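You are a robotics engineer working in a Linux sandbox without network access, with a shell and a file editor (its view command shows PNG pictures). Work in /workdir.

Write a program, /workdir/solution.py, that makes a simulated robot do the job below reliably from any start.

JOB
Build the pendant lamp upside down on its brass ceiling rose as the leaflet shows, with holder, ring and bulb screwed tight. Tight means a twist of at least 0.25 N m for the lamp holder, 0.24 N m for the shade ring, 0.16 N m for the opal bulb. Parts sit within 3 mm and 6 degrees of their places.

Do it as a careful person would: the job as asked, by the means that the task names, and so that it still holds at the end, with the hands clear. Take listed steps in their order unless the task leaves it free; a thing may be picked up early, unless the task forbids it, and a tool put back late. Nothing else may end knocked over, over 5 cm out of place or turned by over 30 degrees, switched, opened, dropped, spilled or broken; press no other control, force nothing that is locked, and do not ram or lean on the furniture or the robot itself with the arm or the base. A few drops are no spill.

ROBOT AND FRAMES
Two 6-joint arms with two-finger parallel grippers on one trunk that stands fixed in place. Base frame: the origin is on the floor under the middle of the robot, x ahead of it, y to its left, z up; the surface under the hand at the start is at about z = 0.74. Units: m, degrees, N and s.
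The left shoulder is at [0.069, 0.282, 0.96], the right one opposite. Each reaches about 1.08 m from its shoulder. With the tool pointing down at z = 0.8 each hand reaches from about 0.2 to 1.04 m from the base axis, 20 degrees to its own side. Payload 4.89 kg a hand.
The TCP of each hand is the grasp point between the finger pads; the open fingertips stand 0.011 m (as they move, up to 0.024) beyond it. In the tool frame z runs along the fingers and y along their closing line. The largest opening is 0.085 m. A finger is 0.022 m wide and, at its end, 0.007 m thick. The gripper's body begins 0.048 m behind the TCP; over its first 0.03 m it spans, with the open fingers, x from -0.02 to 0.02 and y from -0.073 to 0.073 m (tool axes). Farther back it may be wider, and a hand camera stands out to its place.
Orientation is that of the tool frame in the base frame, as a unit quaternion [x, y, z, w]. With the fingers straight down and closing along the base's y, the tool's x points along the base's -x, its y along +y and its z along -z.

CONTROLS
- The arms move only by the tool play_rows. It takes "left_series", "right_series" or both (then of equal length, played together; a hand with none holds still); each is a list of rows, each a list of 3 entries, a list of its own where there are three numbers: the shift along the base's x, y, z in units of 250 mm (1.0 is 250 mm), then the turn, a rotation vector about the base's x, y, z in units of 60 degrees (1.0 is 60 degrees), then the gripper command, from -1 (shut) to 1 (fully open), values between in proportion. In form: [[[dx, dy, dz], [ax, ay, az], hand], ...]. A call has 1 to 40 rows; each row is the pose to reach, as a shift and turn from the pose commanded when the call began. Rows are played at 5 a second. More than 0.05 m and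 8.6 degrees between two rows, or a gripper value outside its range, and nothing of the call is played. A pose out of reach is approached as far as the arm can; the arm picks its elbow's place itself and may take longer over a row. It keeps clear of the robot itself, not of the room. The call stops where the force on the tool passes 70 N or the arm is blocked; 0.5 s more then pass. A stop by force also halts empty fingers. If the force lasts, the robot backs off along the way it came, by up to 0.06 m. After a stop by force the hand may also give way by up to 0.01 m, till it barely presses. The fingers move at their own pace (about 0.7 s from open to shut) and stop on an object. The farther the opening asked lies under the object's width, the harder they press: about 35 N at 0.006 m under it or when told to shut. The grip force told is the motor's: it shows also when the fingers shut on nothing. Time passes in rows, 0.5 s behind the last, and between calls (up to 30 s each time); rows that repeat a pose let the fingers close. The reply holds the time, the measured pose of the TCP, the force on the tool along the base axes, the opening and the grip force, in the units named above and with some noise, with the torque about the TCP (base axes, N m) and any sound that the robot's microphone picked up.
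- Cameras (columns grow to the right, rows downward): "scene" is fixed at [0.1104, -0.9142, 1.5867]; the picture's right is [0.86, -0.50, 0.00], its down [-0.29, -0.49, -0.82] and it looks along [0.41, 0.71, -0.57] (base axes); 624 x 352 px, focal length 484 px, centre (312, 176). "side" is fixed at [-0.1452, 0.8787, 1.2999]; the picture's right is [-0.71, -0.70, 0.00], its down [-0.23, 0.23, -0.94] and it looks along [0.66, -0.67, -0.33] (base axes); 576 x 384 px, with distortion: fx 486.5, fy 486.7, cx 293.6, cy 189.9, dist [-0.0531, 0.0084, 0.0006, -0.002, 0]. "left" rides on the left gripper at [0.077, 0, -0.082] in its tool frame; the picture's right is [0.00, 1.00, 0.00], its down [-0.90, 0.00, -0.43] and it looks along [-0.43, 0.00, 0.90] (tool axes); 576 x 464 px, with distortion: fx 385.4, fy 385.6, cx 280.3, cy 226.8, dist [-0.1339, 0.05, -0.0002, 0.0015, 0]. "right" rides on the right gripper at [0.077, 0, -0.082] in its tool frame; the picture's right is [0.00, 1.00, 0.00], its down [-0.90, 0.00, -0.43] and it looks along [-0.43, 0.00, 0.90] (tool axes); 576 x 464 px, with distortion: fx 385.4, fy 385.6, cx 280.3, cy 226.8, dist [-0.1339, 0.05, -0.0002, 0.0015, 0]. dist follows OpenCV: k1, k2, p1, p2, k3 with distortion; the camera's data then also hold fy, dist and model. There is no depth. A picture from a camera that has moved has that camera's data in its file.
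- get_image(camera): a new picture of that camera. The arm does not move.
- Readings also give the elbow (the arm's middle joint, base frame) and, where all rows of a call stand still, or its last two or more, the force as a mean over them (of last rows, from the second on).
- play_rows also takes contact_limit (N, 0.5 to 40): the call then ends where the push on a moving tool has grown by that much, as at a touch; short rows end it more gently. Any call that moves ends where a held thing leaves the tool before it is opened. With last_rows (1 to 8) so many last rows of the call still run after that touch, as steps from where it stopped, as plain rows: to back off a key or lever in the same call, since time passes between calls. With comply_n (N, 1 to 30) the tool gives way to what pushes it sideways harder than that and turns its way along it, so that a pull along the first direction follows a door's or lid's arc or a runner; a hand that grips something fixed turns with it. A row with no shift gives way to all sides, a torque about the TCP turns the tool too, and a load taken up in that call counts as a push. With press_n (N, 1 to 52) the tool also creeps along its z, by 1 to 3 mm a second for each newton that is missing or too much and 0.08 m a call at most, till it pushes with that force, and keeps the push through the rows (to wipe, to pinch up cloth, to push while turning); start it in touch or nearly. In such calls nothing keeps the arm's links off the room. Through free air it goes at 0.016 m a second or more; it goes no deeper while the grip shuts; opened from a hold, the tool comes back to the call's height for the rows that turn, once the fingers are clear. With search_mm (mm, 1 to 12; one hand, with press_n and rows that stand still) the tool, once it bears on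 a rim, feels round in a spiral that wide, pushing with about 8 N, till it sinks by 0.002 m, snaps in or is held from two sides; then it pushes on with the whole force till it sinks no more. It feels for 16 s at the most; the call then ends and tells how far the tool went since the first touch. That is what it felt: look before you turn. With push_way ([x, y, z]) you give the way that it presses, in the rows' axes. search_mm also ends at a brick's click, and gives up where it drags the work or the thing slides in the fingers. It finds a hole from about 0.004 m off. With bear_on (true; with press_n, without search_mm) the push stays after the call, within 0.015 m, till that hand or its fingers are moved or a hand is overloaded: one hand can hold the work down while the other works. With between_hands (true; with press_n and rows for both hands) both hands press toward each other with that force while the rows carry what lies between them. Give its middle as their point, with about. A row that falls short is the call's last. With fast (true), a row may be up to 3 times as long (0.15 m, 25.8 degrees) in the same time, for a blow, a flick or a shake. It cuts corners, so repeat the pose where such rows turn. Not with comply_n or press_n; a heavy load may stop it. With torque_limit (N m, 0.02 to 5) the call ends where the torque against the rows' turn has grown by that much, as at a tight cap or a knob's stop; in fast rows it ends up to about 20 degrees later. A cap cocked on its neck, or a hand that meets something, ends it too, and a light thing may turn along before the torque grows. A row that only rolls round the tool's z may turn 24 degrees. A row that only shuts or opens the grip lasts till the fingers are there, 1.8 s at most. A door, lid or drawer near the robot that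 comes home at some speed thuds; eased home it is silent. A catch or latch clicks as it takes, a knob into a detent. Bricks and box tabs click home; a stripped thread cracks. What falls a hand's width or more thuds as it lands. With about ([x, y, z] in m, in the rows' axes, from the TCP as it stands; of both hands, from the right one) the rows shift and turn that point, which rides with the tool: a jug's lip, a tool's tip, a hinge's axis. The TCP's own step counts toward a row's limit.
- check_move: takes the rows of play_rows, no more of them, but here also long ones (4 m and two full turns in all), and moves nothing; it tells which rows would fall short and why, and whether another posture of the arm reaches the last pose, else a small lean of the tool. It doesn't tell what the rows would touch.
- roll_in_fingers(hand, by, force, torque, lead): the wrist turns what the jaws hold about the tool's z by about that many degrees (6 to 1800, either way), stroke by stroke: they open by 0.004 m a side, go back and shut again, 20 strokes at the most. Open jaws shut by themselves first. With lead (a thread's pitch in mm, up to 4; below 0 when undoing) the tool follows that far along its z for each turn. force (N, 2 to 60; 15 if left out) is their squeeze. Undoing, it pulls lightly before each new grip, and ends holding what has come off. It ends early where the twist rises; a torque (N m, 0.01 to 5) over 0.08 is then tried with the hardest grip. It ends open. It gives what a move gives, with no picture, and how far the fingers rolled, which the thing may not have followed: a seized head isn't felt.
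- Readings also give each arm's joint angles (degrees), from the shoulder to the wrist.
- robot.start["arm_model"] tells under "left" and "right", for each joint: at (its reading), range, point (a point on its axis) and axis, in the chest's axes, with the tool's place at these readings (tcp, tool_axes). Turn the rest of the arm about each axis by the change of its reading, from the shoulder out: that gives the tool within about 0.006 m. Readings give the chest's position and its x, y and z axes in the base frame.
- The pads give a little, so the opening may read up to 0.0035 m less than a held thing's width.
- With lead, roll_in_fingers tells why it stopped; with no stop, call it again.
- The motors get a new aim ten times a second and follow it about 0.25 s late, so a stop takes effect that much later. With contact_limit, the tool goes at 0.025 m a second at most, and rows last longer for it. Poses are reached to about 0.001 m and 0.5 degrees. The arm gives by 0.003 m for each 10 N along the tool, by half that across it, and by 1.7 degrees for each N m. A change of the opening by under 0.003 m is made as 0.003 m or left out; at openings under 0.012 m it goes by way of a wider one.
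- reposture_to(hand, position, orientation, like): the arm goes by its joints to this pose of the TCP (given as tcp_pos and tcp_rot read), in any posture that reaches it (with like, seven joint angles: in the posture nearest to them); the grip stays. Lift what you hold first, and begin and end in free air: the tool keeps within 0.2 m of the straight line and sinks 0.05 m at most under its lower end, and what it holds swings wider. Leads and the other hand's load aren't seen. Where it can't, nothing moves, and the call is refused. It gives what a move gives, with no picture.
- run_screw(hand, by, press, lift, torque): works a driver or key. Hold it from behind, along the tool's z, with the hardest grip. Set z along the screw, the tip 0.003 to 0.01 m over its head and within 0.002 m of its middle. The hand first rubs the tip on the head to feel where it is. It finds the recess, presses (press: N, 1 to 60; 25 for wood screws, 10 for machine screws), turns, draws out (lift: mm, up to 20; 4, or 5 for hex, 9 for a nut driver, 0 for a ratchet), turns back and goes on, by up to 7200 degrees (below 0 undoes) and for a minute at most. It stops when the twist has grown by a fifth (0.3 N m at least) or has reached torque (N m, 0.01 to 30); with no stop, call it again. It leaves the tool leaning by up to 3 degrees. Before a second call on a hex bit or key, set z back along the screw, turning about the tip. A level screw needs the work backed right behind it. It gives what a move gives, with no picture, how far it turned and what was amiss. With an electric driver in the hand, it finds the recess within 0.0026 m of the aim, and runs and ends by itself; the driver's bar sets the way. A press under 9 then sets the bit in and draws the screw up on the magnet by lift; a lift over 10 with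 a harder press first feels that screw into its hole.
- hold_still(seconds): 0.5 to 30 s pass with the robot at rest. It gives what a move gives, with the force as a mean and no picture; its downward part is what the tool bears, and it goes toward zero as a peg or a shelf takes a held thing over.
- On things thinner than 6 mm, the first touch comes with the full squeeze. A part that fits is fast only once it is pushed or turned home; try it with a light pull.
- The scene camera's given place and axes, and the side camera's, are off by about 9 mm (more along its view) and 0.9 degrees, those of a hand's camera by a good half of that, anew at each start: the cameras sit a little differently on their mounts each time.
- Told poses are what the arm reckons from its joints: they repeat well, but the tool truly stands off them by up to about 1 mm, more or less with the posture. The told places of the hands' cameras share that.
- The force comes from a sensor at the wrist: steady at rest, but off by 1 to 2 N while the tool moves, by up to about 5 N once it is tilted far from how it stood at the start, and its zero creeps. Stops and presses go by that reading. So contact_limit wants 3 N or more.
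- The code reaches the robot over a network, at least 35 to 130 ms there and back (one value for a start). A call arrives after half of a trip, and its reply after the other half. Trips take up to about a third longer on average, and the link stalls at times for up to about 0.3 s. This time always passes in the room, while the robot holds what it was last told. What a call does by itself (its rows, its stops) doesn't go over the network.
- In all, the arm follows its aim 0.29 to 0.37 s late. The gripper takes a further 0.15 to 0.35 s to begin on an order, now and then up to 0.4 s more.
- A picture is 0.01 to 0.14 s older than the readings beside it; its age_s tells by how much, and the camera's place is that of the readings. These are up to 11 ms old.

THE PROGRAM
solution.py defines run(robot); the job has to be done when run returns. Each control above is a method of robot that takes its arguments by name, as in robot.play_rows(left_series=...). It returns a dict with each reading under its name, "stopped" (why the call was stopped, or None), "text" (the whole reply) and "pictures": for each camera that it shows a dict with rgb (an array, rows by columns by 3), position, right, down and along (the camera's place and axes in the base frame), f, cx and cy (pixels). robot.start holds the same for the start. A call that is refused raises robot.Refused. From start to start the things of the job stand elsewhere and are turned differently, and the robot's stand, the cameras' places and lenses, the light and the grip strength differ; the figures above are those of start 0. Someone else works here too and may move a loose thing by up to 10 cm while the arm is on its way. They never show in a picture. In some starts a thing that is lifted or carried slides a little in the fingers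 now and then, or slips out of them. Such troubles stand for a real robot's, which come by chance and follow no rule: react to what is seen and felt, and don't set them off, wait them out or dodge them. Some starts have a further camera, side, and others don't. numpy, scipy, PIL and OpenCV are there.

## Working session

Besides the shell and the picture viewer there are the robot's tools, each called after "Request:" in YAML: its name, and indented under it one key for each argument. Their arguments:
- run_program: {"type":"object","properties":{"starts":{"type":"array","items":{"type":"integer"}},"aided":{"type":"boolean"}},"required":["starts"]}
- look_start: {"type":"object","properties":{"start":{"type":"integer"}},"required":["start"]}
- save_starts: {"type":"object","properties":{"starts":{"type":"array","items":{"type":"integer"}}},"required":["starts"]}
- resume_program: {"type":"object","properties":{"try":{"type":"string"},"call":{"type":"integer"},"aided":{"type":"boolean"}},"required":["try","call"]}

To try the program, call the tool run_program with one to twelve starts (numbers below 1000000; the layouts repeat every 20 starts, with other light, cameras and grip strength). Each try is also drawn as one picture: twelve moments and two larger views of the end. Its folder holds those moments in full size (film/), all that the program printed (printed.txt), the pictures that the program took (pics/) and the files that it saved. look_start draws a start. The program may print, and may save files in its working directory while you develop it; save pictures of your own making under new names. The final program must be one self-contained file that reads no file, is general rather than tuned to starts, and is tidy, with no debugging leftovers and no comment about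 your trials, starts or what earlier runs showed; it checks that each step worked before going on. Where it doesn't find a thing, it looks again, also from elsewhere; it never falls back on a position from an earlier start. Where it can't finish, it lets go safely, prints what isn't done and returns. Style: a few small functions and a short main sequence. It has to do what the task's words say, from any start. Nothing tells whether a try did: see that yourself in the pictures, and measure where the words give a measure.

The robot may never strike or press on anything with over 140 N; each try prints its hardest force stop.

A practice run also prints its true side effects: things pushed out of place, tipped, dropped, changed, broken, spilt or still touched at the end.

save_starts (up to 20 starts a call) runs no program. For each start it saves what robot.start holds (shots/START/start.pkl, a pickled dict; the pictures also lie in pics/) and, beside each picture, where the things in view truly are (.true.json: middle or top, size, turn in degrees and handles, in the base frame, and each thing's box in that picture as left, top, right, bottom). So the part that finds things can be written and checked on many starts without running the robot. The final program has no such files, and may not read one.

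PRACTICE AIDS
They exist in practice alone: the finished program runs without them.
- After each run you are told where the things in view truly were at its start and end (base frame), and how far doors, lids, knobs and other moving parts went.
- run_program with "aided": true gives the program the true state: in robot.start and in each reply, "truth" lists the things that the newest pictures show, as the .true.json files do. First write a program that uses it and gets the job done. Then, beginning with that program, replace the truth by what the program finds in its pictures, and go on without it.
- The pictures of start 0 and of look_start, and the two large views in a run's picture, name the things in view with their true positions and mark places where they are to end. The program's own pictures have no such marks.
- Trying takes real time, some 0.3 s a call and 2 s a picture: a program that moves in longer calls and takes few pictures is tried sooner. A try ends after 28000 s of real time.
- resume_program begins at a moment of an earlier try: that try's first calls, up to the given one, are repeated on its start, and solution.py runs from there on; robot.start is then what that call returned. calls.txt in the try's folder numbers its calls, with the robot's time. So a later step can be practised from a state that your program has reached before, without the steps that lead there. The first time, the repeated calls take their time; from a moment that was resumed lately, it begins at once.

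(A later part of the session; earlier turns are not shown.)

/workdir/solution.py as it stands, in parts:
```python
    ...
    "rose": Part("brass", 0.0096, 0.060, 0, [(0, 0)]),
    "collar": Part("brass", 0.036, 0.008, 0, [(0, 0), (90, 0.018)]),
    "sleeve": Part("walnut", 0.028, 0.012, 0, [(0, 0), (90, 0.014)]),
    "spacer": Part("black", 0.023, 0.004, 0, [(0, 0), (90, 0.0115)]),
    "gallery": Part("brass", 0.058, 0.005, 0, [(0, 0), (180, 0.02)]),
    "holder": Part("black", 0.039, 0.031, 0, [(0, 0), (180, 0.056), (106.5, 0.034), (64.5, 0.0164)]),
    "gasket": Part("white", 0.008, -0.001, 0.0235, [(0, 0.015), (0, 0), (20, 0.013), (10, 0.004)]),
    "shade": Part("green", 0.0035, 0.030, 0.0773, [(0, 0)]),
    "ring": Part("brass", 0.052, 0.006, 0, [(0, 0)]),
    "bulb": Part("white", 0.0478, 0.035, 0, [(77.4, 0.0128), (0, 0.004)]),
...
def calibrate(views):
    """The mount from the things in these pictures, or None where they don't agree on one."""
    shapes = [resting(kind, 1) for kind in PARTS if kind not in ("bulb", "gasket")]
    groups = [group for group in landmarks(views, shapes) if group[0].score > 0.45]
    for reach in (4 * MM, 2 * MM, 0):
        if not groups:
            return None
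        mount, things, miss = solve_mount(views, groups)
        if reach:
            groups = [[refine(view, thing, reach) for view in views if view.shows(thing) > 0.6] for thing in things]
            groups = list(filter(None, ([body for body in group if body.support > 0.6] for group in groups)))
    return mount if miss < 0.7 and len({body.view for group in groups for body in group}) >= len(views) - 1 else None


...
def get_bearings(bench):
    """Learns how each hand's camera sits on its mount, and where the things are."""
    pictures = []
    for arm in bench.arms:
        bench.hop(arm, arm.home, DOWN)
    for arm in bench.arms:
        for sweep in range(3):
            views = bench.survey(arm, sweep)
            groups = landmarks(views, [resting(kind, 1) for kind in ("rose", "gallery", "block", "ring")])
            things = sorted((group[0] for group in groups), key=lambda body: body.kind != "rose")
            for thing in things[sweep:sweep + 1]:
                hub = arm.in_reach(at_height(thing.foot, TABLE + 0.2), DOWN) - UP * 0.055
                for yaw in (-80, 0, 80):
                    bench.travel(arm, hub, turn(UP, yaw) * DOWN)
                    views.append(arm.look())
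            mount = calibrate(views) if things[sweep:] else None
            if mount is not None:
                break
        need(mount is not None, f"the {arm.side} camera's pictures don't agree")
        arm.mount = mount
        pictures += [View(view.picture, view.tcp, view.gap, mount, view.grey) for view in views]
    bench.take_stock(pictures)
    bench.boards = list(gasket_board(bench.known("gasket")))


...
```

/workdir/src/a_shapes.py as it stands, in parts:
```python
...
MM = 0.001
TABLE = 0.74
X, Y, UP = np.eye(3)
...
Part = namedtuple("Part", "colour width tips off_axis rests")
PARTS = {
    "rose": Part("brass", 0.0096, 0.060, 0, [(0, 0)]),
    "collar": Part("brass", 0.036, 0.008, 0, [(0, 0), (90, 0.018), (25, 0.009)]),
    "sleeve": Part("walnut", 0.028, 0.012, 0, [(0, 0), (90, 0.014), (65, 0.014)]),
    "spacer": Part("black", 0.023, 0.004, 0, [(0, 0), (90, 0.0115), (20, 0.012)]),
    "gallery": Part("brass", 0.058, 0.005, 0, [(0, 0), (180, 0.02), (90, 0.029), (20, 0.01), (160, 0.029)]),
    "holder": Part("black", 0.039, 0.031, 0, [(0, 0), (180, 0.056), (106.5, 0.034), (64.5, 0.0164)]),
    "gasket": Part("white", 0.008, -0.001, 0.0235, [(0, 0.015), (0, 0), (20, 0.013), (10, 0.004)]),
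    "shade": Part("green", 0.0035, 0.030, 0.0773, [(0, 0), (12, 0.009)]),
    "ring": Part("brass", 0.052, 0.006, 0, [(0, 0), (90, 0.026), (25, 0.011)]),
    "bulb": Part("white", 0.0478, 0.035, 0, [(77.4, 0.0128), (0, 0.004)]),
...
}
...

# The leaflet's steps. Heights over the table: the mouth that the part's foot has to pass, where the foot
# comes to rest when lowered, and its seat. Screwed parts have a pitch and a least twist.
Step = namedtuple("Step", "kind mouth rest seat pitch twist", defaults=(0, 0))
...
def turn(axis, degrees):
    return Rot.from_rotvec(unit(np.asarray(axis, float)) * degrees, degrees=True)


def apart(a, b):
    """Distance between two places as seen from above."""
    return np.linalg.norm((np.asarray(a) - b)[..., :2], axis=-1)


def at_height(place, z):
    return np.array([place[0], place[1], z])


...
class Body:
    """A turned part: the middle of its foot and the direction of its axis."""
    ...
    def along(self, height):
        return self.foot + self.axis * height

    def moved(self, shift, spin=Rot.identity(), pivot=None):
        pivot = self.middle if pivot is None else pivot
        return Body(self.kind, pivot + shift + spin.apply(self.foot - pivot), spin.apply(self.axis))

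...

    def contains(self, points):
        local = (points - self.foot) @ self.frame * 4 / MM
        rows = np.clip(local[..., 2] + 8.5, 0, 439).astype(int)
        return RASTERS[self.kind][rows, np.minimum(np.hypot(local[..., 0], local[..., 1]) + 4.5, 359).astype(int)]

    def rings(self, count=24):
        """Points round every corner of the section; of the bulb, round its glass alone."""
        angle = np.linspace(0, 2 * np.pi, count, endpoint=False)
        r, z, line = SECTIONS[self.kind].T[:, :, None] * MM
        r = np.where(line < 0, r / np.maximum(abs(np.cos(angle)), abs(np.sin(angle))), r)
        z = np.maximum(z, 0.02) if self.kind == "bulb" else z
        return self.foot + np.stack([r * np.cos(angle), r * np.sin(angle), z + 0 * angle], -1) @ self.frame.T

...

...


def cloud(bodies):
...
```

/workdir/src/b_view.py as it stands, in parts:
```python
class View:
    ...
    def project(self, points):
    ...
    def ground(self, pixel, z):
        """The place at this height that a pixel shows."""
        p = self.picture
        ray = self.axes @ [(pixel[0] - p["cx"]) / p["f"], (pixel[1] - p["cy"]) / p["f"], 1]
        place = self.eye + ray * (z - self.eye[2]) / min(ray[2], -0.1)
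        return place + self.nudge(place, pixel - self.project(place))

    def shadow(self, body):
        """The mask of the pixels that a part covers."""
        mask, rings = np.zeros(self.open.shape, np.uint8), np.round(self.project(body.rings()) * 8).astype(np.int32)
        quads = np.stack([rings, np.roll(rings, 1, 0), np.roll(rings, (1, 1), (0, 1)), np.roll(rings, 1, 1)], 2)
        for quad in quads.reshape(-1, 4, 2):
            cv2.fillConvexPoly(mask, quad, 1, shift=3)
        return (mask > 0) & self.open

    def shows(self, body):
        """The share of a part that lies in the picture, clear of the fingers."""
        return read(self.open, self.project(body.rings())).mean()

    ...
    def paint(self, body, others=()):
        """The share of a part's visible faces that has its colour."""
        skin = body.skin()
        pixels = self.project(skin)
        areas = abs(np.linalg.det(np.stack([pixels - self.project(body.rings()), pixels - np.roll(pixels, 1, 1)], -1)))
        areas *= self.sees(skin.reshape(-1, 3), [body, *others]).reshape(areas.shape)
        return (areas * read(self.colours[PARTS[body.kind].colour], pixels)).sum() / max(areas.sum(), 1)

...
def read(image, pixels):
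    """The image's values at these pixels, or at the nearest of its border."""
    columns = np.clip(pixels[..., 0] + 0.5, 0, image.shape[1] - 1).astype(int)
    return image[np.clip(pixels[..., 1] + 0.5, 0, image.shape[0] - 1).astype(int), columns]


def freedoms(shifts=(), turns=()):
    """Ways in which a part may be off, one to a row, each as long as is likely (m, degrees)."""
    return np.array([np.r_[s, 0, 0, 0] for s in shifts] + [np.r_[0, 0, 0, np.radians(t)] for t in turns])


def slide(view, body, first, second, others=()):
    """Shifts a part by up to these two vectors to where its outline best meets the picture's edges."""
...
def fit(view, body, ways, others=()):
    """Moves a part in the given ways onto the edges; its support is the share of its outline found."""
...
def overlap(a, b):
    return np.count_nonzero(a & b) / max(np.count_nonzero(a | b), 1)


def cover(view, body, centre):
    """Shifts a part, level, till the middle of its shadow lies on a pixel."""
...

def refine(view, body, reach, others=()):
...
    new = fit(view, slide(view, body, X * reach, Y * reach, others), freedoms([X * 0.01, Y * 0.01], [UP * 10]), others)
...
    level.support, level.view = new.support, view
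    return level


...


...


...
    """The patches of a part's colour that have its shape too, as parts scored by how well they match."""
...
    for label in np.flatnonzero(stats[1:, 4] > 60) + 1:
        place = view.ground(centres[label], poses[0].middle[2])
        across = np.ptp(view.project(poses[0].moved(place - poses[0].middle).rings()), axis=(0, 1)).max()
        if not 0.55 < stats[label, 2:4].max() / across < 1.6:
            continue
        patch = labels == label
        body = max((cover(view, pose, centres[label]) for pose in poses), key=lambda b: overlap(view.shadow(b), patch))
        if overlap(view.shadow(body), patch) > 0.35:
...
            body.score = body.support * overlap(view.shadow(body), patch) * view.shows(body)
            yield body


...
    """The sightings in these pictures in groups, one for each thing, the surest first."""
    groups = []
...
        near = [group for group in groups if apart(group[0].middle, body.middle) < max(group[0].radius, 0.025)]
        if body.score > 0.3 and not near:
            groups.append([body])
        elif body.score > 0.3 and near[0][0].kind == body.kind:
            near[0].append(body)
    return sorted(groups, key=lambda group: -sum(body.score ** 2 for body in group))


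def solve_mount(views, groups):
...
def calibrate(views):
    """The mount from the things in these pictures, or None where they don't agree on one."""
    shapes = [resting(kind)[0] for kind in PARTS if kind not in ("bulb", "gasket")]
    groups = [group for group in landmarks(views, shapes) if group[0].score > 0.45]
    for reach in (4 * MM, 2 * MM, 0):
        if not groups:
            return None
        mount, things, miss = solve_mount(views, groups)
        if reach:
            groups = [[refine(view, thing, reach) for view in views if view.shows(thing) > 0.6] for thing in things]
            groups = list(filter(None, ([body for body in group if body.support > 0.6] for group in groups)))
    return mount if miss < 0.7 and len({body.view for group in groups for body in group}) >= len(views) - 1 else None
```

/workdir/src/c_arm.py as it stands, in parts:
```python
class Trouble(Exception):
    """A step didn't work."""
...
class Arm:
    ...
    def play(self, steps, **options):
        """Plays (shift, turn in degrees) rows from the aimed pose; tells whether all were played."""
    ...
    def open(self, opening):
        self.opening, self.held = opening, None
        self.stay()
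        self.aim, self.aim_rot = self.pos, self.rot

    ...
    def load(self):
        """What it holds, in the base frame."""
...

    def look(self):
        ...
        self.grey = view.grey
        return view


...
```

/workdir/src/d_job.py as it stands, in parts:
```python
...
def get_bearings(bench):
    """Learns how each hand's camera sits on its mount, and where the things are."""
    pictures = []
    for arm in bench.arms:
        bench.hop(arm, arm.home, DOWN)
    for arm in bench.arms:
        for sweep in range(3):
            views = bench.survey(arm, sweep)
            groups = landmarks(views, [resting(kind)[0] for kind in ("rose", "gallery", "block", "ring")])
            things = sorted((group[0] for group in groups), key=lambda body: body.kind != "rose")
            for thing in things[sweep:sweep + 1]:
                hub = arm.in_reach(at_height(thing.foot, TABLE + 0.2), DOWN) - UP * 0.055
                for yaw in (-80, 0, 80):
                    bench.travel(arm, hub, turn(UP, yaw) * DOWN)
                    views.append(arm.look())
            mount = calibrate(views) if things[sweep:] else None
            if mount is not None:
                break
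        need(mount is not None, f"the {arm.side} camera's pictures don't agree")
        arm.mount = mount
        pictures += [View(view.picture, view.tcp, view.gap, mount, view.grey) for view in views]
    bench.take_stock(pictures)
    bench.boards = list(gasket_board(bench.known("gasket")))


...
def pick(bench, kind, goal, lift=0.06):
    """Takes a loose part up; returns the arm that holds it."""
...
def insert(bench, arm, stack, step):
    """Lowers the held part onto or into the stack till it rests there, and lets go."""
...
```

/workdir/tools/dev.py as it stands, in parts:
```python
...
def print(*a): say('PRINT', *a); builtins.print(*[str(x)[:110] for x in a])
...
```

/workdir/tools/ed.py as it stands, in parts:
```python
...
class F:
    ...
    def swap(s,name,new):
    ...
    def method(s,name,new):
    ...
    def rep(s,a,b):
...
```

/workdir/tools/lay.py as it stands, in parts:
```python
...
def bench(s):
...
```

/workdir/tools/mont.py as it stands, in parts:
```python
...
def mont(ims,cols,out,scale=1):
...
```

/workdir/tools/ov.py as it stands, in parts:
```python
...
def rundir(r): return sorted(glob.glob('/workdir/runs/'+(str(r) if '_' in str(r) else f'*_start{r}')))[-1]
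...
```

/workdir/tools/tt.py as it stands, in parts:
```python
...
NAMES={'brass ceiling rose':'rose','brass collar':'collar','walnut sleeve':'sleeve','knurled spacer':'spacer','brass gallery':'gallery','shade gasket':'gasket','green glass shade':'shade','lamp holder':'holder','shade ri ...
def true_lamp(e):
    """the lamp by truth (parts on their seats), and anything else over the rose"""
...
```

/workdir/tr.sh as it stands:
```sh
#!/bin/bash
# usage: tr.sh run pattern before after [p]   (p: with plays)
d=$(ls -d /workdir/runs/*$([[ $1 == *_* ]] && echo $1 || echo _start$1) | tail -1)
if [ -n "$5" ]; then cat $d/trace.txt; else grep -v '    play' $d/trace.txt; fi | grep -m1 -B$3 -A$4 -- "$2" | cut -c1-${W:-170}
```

View /workdir/runs/022_start46/film.png

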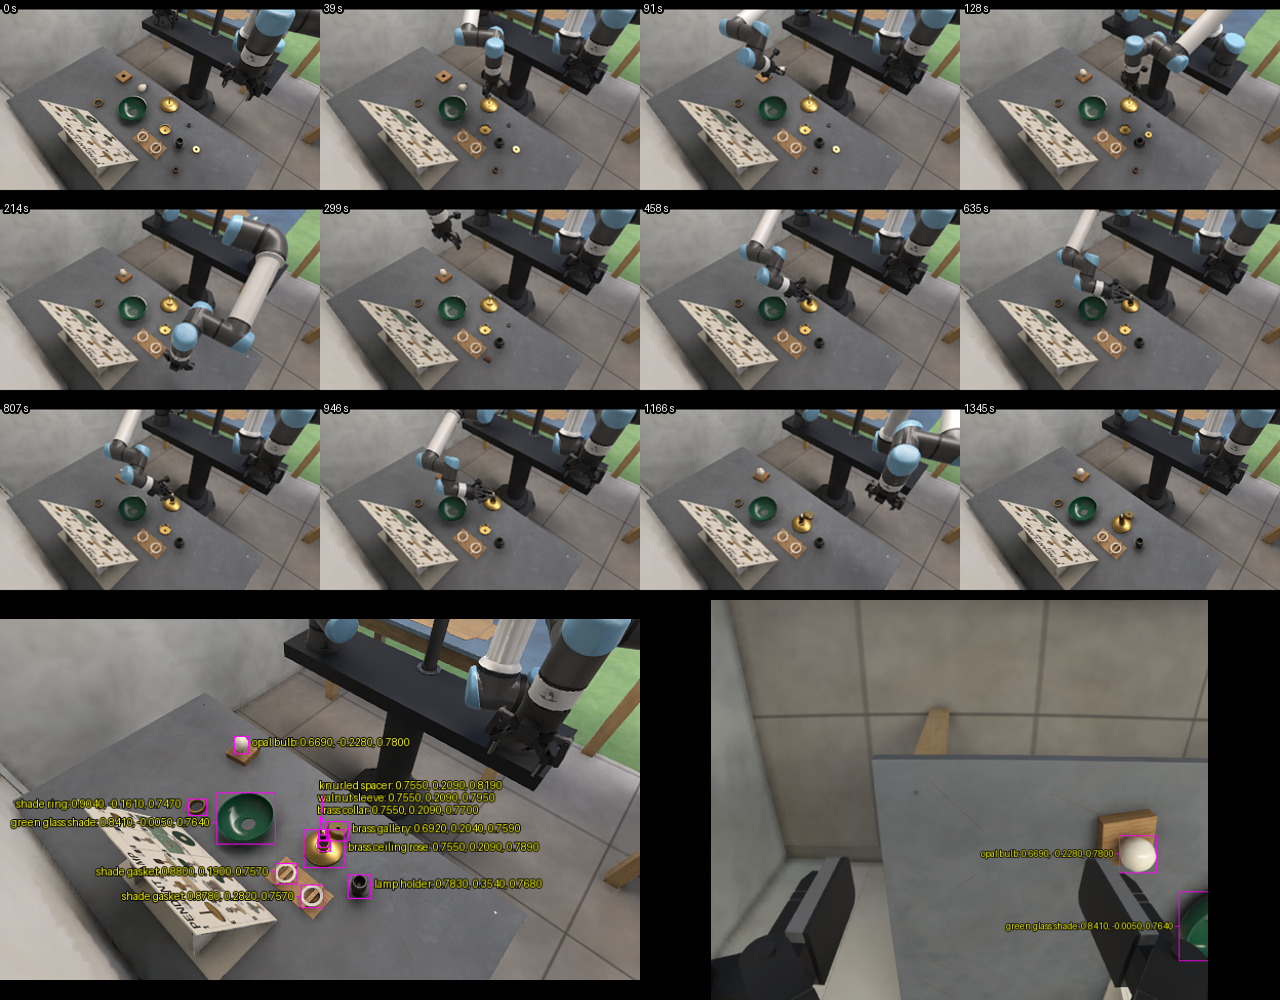

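```bash
cd /workdir && cp -r src old/src4 && python3 - <<'E'
import sys; sys.path.insert(0,'tools')
from ed import F
a=F('a')
a.rep('[(0, 0), (90, 0.018)]','[(0, 0), (90, 0.018), (25, 0.009)]').rep('[(0, 0), (90, 0.014)]','[(0, 0), (90, 0.014), (65, 0.014)]')\
.rep('[(0, 0), (90, 0.0115)]','[(0, 0), (90, 0.0115), (20, 0.012)]').rep('[(0, 0), (180, 0.02)]','[(0, 0), (180, 0.02), (90, 0.029), (20, 0.01), (160, 0.029)]')\
.rep('"ring": Part("brass", 0.052, 0.006, 0, [(0, 0)])','"ring": Part("brass", 0.052, 0.006, 0, [(0, 0), (90, 0.026), (25, 0.011)])')\
.rep('0.0773, [(0, 0)]','0.0773, [(0, 0), (12, 0.009)]')
a.swap('resting','''
def resting(kind, floor=TABLE):
    """For each of a part's rests a list of the part in it, pointing all ways."""
    return [[Body(kind, UP * (floor + z), (turn(UP, yaw) * turn(Y, tilt)).apply(UP))
             for yaw in range(0, 360, 20 if tilt % 180 else 360)] for tilt, z in PARTS[kind].rests]
''')
a.rep('''    def contains(self''','''    def flipped(self):
        return Body(self.kind, self.along(self.height), -self.axis)

    def contains(self''').rep('''
# The leaflet's steps.''','''REVERSIBLE = ("collar", "sleeve", "spacer", "ring")

# The leaflet's steps.''')
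b=F('b')
b.swap('refine','''
def refine(view, body, reach, others=()):
    """A resting part, moved level onto its edges in the picture."""
    new = fit(view, slide(view, body, X * reach, Y * reach, others), freedoms([X * 0.01, Y * 0.01], [UP * 10]), others)
    level = Body(body.kind, at_height(new.foot, body.foot[2]), body.axis if body.tilt < 1 else new.axis)
    level.support, level.view = new.support, view
    return level


def refine_freely(view, body, reach, others=()):
    """The same, but at any height and slant if that fits clearly better: a fallen part may lean on something."""
    free = level = refine(view, body, reach, others)
    for _ in range(0 if body.kind in ("rose", "block") else 3):
        free = fit(view, free, freedoms(np.eye(3) * 5 * MM, np.eye(3) * 3), others)
    return free if free.support > level.support + 0.1 else level
''')
b.swap('sightings','''
def unexplained(view, colour, things):
    """The mask of a colour, without what these things account for."""
    known = np.zeros(view.open.shape, np.uint8)
    for thing in sorted(things, key=lambda thing: thing.foot[2]):
        known[view.shadow(thing)] = PARTS[thing.kind].colour == colour
    return view.colours[colour] & (cv2.dilate(known, np.ones((5, 5))) == 0)


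def sightings(view, poses, others=(), improve=refine):
    """The patches of a part's colour that have its shape too, as parts scored by how well they match."""
    colour = unexplained(view, PARTS[poses[0].kind].colour, others)
    _, labels, stats, centres = cv2.connectedComponentsWithStats(colour.view(np.uint8))
    for label in np.flatnonzero(stats[1:, 4] > 60) + 1:
        place = view.ground(centres[label], poses[0].middle[2])
        across = np.ptp(view.project(poses[0].moved(place - poses[0].middle).rings()), axis=(0, 1)).max()
        if not 0.55 < stats[label, 2:4].max() / across < 1.6:
            continue
        patch = labels == label
        body = max((cover(view, pose, centres[label]) for pose in poses), key=lambda b: overlap(view.shadow(b), patch))
        if overlap(view.shadow(body), patch) > 0.35:
            body = improve(view, body, 4 * MM, others)
            body.score = body.support * overlap(view.shadow(body), patch) * view.shows(body)
            yield body
''')
b.swap('landmarks','''
def landmarks(views, shapes, *details):
    """The sightings in these pictures in groups, one for each thing, the surest first."""
    groups = []
    for body in sorted((b for view in views for poses in shapes for b in sightings(view, poses, *details)), key=lambda b: -b.score):
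        near = [group for group in groups if apart(group[0].middle, body.middle) < max(group[0].radius, 0.025)]
        if body.score > 0.3 and not near:
            groups.append([body])
        elif body.score > 0.3 and near[0][0].kind == body.kind:
            near[0].append(body)
    return sorted(groups, key=lambda group: -sum(body.score ** 2 for body in group))
''')
b.rep('[resting(kind, 1) for kind','[resting(kind)[0] for kind')
F('d').rep('[resting(kind, 1) for kind in ("rose"','[resting(kind)[0] for kind in ("rose"')
E
cat > tools/t8.py <<'E'
# close looks: level / free / flipped supports against truth
import sys; sys.path.insert(0,'/workdir/tools')
from tt import *
import re,collections
S=collections.defaultdict(list)
for r in sorted(sum((glob.glob('/workdir/runs/'+a) for a in sys.argv[1:]),[])):
    L=load(r.split('/')[-1]); tr=open(r+'/trace.txt').read()
    for i in map(int,re.findall(r'look (\d+)\n\d+ +recognise',tr)):
        e=L[i]; b=Body(*e['bodies'][0][:3]); T=[t for t in e['truth'] if NAMES.get(t['name'])==b.kind and apart(t['centre'],b.middle)<.006]
        if not T or b.kind in('rose','block'): continue
        v=view(e); lv=refine(v,b,2*MM); fr=lv
        for _ in range(3): fr=fit(v,fr,freedoms(np.eye(3)*5*MM,np.eye(3)*3))
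        fl=refine(v,b.flipped(),4*MM).support if b.kind in('gallery','holder') else 0
        S[b.kind,round(T[0]['tilt']/45)*45].append((lv.support,fr.support-lv.support,(fr.middle[2]-T[0]['centre'][2])*1000,abs(fr.tilt-T[0]['tilt']),fl))
for k,v in sorted(S.items()): print(k,len(v),*[f"{n} {np.percentile(c,[0,50,100]).round(2)}" for n,c in zip('level gain dz dtilt flip'.split(),np.array(v,float).T)])
E
python3 tools/t8.py '021_*' '022_*'; python3 - <<'E'
import sys; sys.path.insert(0,'/workdir/tools')
from tt import *
import re
for s in (44,46,47,49,38):
    L=load(f'022_start{s}'); tr=open(rundir(f'022_start{s}')+'/trace.txt').read()
    for m in re.finditer(r'test drop (\w+).*?>> pick.*?look (\d+)',tr,re.S):
        i=int(m[2]); T=[t for e in L[i:i+6] for t in e['truth'] if NAMES.get(t['name'])==m[1]]; print(s,m[1],i,T and (T[0]['centre'],T[0]['tilt']),end='; ')
E
```

```text
('bulb', 0) 38 level [0.6  0.68 0.91] gain [0.08 0.3  0.4 ] dz [-1.51 -0.45  1.36] dtilt [1.17 3.58 4.83] flip [0. 0. 0.]
('bulb', 90) 32 level [0.74 0.9  0.98] gain [-0.01  0.02  0.18] dz [-1.55 -0.59  0.71] dtilt [0.   0.48 0.99] flip [0. 0. 0.]
('collar', 0) 23 level [0.38 0.84 0.89] gain [-0.01  0.03  0.3 ] dz [-4.06 -1.47 -0.28] dtilt [ 0.09  0.59 12.49] flip [0. 0. 0.]
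('gallery', 0) 15 level [0.8  0.91 0.95] gain [-0.01  0.01  0.14] dz [-1.19 -0.71  0.53] dtilt [0.19 0.36 0.53] flip [0.38 0.59 0.69]
('gallery', 180) 1 level [0.62 0.62 0.62] gain [0.28 0.28 0.28] dz [-1.74 -1.74 -1.74] dtilt [0.33 0.33 0.33] flip [0.37 0.37 0.37]
('gasket', 0) 28 level [0.89 0.93 0.96] gain [-0.02 -0.01  0.02] dz [-0.56 -0.14  1.  ] dtilt [0.08 0.4  0.68] flip [0. 0. 0.]
('holder', 0) 12 level [0.66 0.8  0.83] gain [-0.01  0.05  0.14] dz [-1.84 -0.8   0.56] dtilt [0.32 0.56 1.17] flip [0.31 0.37 0.42]
('ring', 0) 11 level [0.73 0.88 0.93] gain [-0.01  0.03  0.21] dz [-1.21 -0.59  0.91] dtilt [1.16 1.53 2.08] flip [0. 0. 0.]
('shade', 0) 11 level [0.81 0.86 0.89] gain [-0.01  0.    0.01] dz [-1.43 -0.6   0.31] dtilt [0.03 0.06 0.17] flip [0. 0. 0.]
('sleeve', 0) 16 level [0.9  0.97 1.  ] gain [-0.01  0.    0.07] dz [-1.3  -0.66  0.75] dtilt [0.25 0.38 0.68] flip [0. 0. 0.]
('sleeve', 90) 2 level [0.61 0.62 0.64] gain [0.25 0.28 0.32] dz [-0.73 -0.59 -0.45] dtilt [0.39 0.73 1.07] flip [0. 0. 0.]
('spacer', 0) 15 level [0.79 0.84 0.99] gain [-0.02  0.05  0.09] dz [-0.77 -0.39  1.69] dtilt [0.25 2.28 4.47] flip [0. 0. 0.]
('spacer', 90) 4 level [0.73 0.76 0.87] gain [0.07 0.13 0.17] dz [-2.35 -1.57 -0.83] dtilt [0.38 1.51 2.79] flip [0. 0. 0.]
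('spacer', 180) 1 level [0.83 0.83 0.83] gain [0.03 0.03 0.03] dz [-0.57 -0.57 -0.57] dtilt [177.38 177.38 177.38] flip [0. 0. 0.]
44 collar 28 ([0.987, -0.054, 0.748], 0); 44 sleeve 38 ([0.965, 0.234, 0.753], 90); 46 collar 22 ([0.71, 0.358, 0.748], 0); 46 sleeve 35 ([0.872, 0.395, 0.757], 0); 46 spacer 59 ([0.653, 0.296, 0.751], 90); 46 gallery 101 ([0.686, 0.205, 0.75], 180); 47 collar 22 ([0.758, 0.252, 0.753], 16); 47 sleeve 45 ([0.692, -0.092, 0.757], 0); 47 spacer 55 ([0.686, 0.157, 0.747], 180); 47 gallery 65 ([0.675, 0.065, 0.75], 0); 47 holder 75 ([0.585, 0.154, 0.768], 0); 49 collar 24 ([0.725, 0.035, 0.748], 180); 38 collar 24 ([0.748, -0.097, 0.757], 90); 
```

```bash
cd /workdir && python3 - <<'E'
import sys; sys.path.insert(0,'tools')
from ed import F
F('b').rep('''    return free if free.support > level.support + 0.1 else level''','''    differs = abs(free.middle[2] - level.middle[2]) > 2.5 * MM or free.axis @ level.axis < 0.993
    return free if differs and free.support > level.support + 0.1 else level''')
d=F('d')
d.method('take_stock','''
    def take_stock(self, views, shapes, *details):
        """Updates the loose things from these pictures; tells whether they show any."""
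        seen = [group[0] for group in landmarks(views, shapes, *details) if group[0].score > 0.4]
        for kind in PARTS:
            found = [body for body in seen if body.kind == kind]
            found += [old for old in self.known(kind) if all(apart(old.middle, new.middle) > 0.04 for new in found)]
            count = 1 + (kind == "gasket") - sum(body.kind == kind for body in self.lamp)
            self.loose = [body for body in self.loose if body.kind != kind] + found[:count]
        return bool(seen)
''')
d.method('search','''
    def search(self, kind, near=X):
        """Looks for a part that may lie any way, on the table or in the lamp's shade."""
        floors = [TABLE] + [part.foot[2] + 4 * MM for part in self.lamp if part.kind == "shade"]
        for views in self.sweeps(near):
            self.take_stock(views, [[body] for body in self.loose if body.kind != kind], self.lamp)
            others = self.lamp + [body for body in self.loose if body.kind != kind]
            if self.take_stock(views, [poses for floor in floors for poses in resting(kind, floor)], others, refine_freely):
                return
        raise Trouble(f"the {kind} is nowhere to be seen")
''')
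d.rep('    bench.take_stock(pictures)\n','    bench.take_stock(pictures, [resting(kind)[0] for kind in PARTS])\n')
d.swap('recognise','''
def recognise(view, body, others):
    """The part in a close picture, in whichever rest it lies near its supposed place, or None."""
    found = [refine_freely(view, guess, 8 * MM, others) for guess in [body] + [body.flipped()] * (body.kind in ("gallery", "holder"))]
    if found[0].support < 0.75:
        seen = (new for poses in resting(body.kind) for new in sightings(view, poses, others, refine_freely))
        found += [new for new in seen if apart(new.middle, body.middle) < 0.04]
    best = max(found, key=lambda new: new.support)
    return best if best.support > 0.5 and view.paint(best, others) > 0.25 else None
''')
d.rep('''        body = recognise(arm.look(), old, bench.lamp + bench.known("block") * (kind == "bulb"))
        bench.loose.remove(old)
''','''        bench.loose.remove(old)
        body = recognise(arm.look(), old, bench.lamp + bench.loose)
''')
E
cat > tools/t9.py <<'E'
# searches replayed offline against truth
import sys; sys.path.insert(0,'/workdir/tools')
from tt import *
from lay import *
import re,time
for r in sorted(sum((glob.glob('/workdir/runs/'+a) for a in sys.argv[1:]),[])):
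    name=r.split('/')[-1]; L=load(name); tr=open(r+'/trace.txt').read(); done=set()
    for m in re.finditer(r'>> pick (\w+)\n(?:.*play.*\n)*\d+ +look (\d+)',tr):
        kind,i=m[1],int(m[2]); T=[t for e in L[i:i+6] for t in e['truth'] if NAMES.get(t['name'])==kind and t['centre'][2]<.8]
        key=(kind,str(T and T[0]['centre']))
        if key in done or not T: continue
        done.add(key); B=bench(int(name.split('start')[1])%20); lamp=max((true_lamp(e)[0] for e in L[i-3:i]),key=len); B.lamp=lamp
        B.loose=[b for b in B.loose if b.kind not in [p.kind for p in lamp]+[kind,'bulb']]+[Body('bulb',B.known('block')[0].along(.004))]
        def sweeps(near):
            for j in (i,i+3):
                if len(L)>j+2 and all(e['tcp'][2]>1.05 for e in L[j:j+3]): yield [view(e) for e in L[j:j+3]]
        B.sweeps=sweeps; t0=time.time()
        try: B.search(kind)
        except Trouble: pass
        print(name,kind,i,end=' ')
        for b in B.known(kind):
            t=min(T,key=lambda t:apart(t['centre'],b.middle)); print(f"tilt {t['tilt']}/{b.tilt:.0f}",((b.middle-t['centre'])*1000).round(1),f"s{b.support:.2f}/{b.score:.2f}",end=' ')
        print('%.0fs'%(time.time()-t0))
E
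python3 tools/t9.py '022_*' '021_*' '020_start3[02]'
```

```text
020_start30 gasket 60 tilt 172/18 [ 0.7 -0.4 -3.2] s1.00/0.80 7s
020_start32 holder 32 7s
020_start32 shade 66 tilt 0/0 [ 0.  -0.9 -0. ] s0.78/0.75 4s
020_start32 gasket 76 tilt 21/20 [ 0.8 -0.3 -2.2] s0.86/0.63 4s
021_start32 holder 32 7s
021_start32 gasket 69 tilt 17/16 [ 1.9 -0.9 -4.4] s0.91/0.74 6s
021_start40 gasket 50 tilt 0/2 [ 0.5 -0.8 -3.2] s0.98/0.82 4s
021_start41 spacer 28 tilt 0/0 [ 0.1  0.7 -0. ] s1.00/0.95 2s
021_start43 gallery 32 tilt 0/0 [ 0.6 -0.6 -0. ] s0.86/0.80 2s
021_start46 gasket 50 tilt 0/1 [ 1.6  0.3 -3. ] s0.92/0.69 7s
021_start46 gasket 60 tilt 0/2 [ 1.9  0.2 -3.1] s0.94/0.67 5s
022_start38 collar 24 tilt 90/90 [0.1 0.2 1. ] s0.89/0.76 2s
022_start44 collar 28 tilt 0/0 [ 2.3 -0.1 -0. ] s0.92/0.87 2s
022_start44 sleeve 38 tilt 90/90 [2.  0.9 1. ] s0.96/0.86 3s
022_start46 collar 22 tilt 0/0 [-0.  -0.6 -0. ] s0.95/0.84 4s
022_start46 sleeve 35 tilt 0/0 [-0.1 -0.2 -0. ] s0.98/0.83 3s
022_start46 sleeve 45 tilt 90/90 [-0.1  0.1  1. ] s0.78/0.68 4s
022_start46 spacer 59 tilt 90/90 [-0.  -0.2  0.5] s0.81/0.74 4s
022_start46 gallery 101 tilt 180/178 [ 0.5  3.  -5.1] s0.93/0.86 2s
022_start47 collar 22 tilt 16/15 [-0.5  0.1 -1.5] s0.96/0.88 3s
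022_start47 sleeve 45 tilt 0/0 [-0.5 -0.7 -0. ] s0.94/0.82 2s
022_start47 spacer 55 tilt 180/13 [-0.3 -0.3 -0.6] s0.93/0.84 3s
022_start47 gallery 65 tilt 0/165 [  4.5  -0.8 -28.1] s0.92/0.81 4s
022_start47 holder 75 tilt 0/171 [-0.8 -1.7 -8. ] s0.94/0.73 5s
022_start49 collar 24 tilt 180/0 [ 0.2  0.6 -0. ] s0.92/0.80 4s
```

```bash
cd /workdir && ./tr.sh 021_start32 "pick holder" 0 14 | cut -c1-80 | tr '\n' ';'; python3 - <<'E'
import sys; sys.path.insert(0,'tools')
from ov import *
L=load('021_start32'); ims=[]
for i in range(0,40):
    e=L[i]; v=view(e); b=Body('holder',[.547,-.084,TABLE])
    if v.shows(b)>.5 and e['tcp'][2]>1:
        x,y=v.project(b.middle).astype(int); im=e['picture']['rgb'][...,::-1].copy(); m=im.copy(); m[v.colours['black']]=(255,0,255); m[~v.open]//=2
        c=[cv2.getRectSubPix(a,(160,160),(float(x),float(y)))[::-1,::-1] for a in (im,m)]; ims.append(np.vstack(c)); print(i,[(s.foot.round(3),round(s.score,2)) for s in sightings(v,[b])])
mont(ims,len(ims),'tmp/a.png')
E
```

```text
284 >> pick holder;288   look 32;290   look 33;293   look 34;303   look 35;305   look 36;308   look 37;318   look 38;321   look 39;322   look 40;325   look 41;334   look 42;337   look 43;340   look 44;342   look 45;2 [(array([ 0.562, -0.07 ,  0.74 ]), np.float64(0.21))]
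6 [(array([ 0.552, -0.089,  0.74 ]), np.float64(0.25))]
8 [(array([ 0.558, -0.087,  0.74 ]), np.float64(0.2))]
32 [(array([ 0.558, -0.094,  0.74 ]), np.float64(0.23))]
34 []
37 [(array([ 0.56 , -0.073,  0.74 ]), np.float64(0.22))]
```

View /workdir/tmp/a.png

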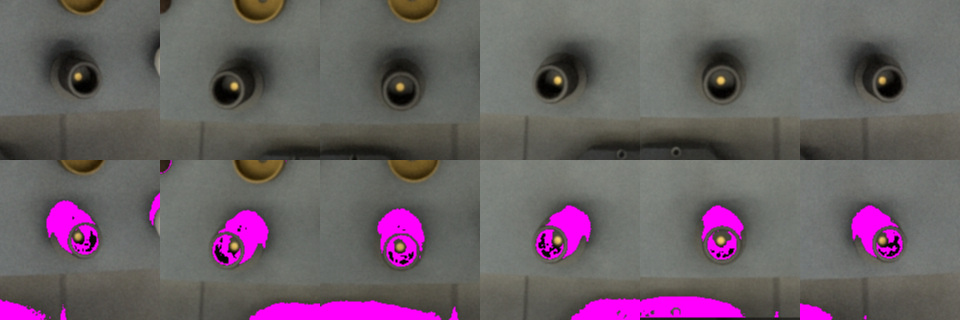

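```bash
cd /workdir && cat > tools/t10.py <<'E'
# first-survey detection margins over all aided logs
import sys; sys.path.insert(0,'/workdir/tools')
from tt import *
import collections,multiprocessing as mp
cv2.setNumThreads(1)
def one(r):
    L=load(r)[:12]; out=[]; false=[]
    A=load(r); M={s:[x['mount'] for x in A if x['side']==s][-1] for s in('left','right')}
    for e in L: e['mount']=M[e['side']]
    V=[view(e) for e in L if e['mount'].any()]; T={(t['name'],round(t['centre'][0],2),round(t['centre'][1],2)):t for e in L for t in e['truth'] or [] if t['name'] in NAMES}
    if not T: return [],[]
    S=[s for v in V for k in PARTS for s in sightings(v,resting(k)[0])]
    for t in T.values():
        k=NAMES[t['name']]; m=[s for s in S if s.kind==k and apart(s.middle,t['centre'])<.02]; b=max(m,key=lambda s:s.score,default=None)
        out.append((k,b.score if b else 0,r[4:],apart(b.middle,t['centre'])*1000 if b else 0))
    for s in S:
        near=[t for t in T.values() if apart(s.middle,t['centre'])<.025]
        if not any(NAMES[t['name']]==s.kind for t in near): false.append((s.kind,s.score,r[4:],NAMES[near[0]['name']] if near else s.middle.round(2)))
    return out,false
if __name__=='__main__':
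    R={r.split('start')[1]:r.split('/')[-1] for r in sorted(glob.glob('/workdir/runs/01[89]_*')+glob.glob('/workdir/runs/0[2-9]*'))}
    res=mp.Pool(2).map(one,list(R.values()))
    for k in PARTS:
        o=sorted([x for a,_ in res for x in a if x[0]==k],key=lambda x:x[1]); f=sorted([x for _,a in res for x in a if x[0]==k],key=lambda x:-x[1])
        print(k,'low',[f'{x[1]:.2f}@{x[2][5:]}' for x in o[:3]],'med %.2f'%o[len(o)//2][1],'err %.0f'%max(x[3] for x in o),'false',[f'{x[1]:.2f}@{x[2][5:]} {x[3]}' for x in f[:2]])
E
time python3 tools/t10.py; python3 - <<'E'
import sys; sys.path.insert(0,'tools')
from ed import F
F('b').rep('improve(view, body, 4 * MM, others)','improve(view, body, min(body.radius / 2, 0.014), others)').rep('body.support * overlap(view.shadow(body), patch) * view.shows(body)','body.support * np.sqrt(overlap(view.shadow(body), patch)) * view.shows(body)').rep('patch) > 0.35','patch) > 0.25')
E
time python3 tools/t10.py
```

```text
rose low ['0.83@26', '0.86@43', '0.88@47'] med 0.91 err 1 false []
collar low ['0.77@26', '0.82@46', '0.83@43'] med 0.88 err 2 false ['0.37@32 gallery', '0.36@40 gallery']
sleeve low ['0.75@26', '0.76@25', '0.78@27'] med 0.84 err 2 false []
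spacer low ['0.76@31', '0.77@26', '0.79@29'] med 0.87 err 1 false ['0.33@36 [0.49 0.27 0.75]', '0.31@37 block']
gallery low ['0.71@33', '0.72@26', '0.73@44'] med 0.79 err 2 false ['0.24@34 ring', '0.24@46 ring']
holder low ['0.26@32', '0.28@35', '0.32@36'] med 0.72 err 17 false ['0.17@26 [0.89 0.77 0.77]', '0.17@24 [0.89 0.77 0.77]']
gasket low ['0.54@43', '0.58@38', '0.61@38'] med 0.75 err 2 false ['0.21@37 bulb', '0.19@29 bulb']
shade low ['0.62@42', '0.67@38', '0.69@31'] med 0.79 err 3 false ['0.10@37 [ 0.82 -0.39  0.76]', '0.08@42 [ 0.85 -0.33  0.76]']
ring low ['0.77@28', '0.77@40', '0.78@27'] med 0.85 err 2 false ['0.31@26 gallery', '0.31@46 gallery']
bulb low ['0.65@36', '0.76@47', '0.77@30'] med 0.81 err 3 false ['0.33@46 [1.   0.24 0.76]', '0.30@30 [0.87 0.3  0.76]']
block low ['0.69@47', '0.72@27', '0.79@26'] med 0.92 err 2 false ['0.27@32 gasket', '0.27@24 gasket']
rose low ['0.84@26', '0.88@43', '0.88@27'] med 0.92 err 1 false ['0.21@35 gallery', '0.19@32 gallery']
collar low ['0.82@26', '0.87@39', '0.88@43'] med 0.92 err 2 false ['0.46@32 gallery', '0.46@40 gallery']
sleeve low ['0.84@25', '0.84@26', '0.84@31'] med 0.91 err 2 false ['0.17@30 [ 0.6  -0.13  0.76]', '0.13@43 [ 0.69 -0.12  0.76]']
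spacer low ['0.79@26', '0.82@31', '0.83@29'] med 0.91 err 1 false ['0.44@37 block', '0.43@36 [0.49 0.27 0.75]']
gallery low ['0.74@33', '0.75@26', '0.75@24'] med 0.82 err 2 false ['0.35@34 ring', '0.35@27 ring']
holder low ['0.42@32', '0.60@35', '0.70@30'] med 0.79 err 1 false ['0.21@40 [ 0.55 -0.24  0.77]', '0.21@38 [ 0.5  -0.14  0.77]']
gasket low ['0.69@43', '0.71@38', '0.75@33'] med 0.85 err 2 false ['0.32@49 bulb', '0.32@37 bulb']
shade low ['0.63@42', '0.68@38', '0.70@31'] med 0.80 err 2 false ['0.10@42 [ 0.83 -0.32  0.76]', '0.09@32 [ 0.87 -0.34  0.76]']
ring low ['0.84@40', '0.85@27', '0.85@28'] med 0.90 err 2 false ['0.43@32 gallery', '0.41@31 gallery']
bulb low ['0.68@36', '0.81@42', '0.81@47'] med 0.86 err 2 false ['0.42@26 gasket', '0.40@46 gasket']
block low ['0.71@47', '0.75@27', '0.82@26'] med 0.95 err 2 false ['0.41@44 gasket', '0.40@29 gasket']
real	1m13.579s
user	2m19.797s
sys	0m2.295s

real	1m35.392s
user	3m2.436s
sys	0m2.849s
```

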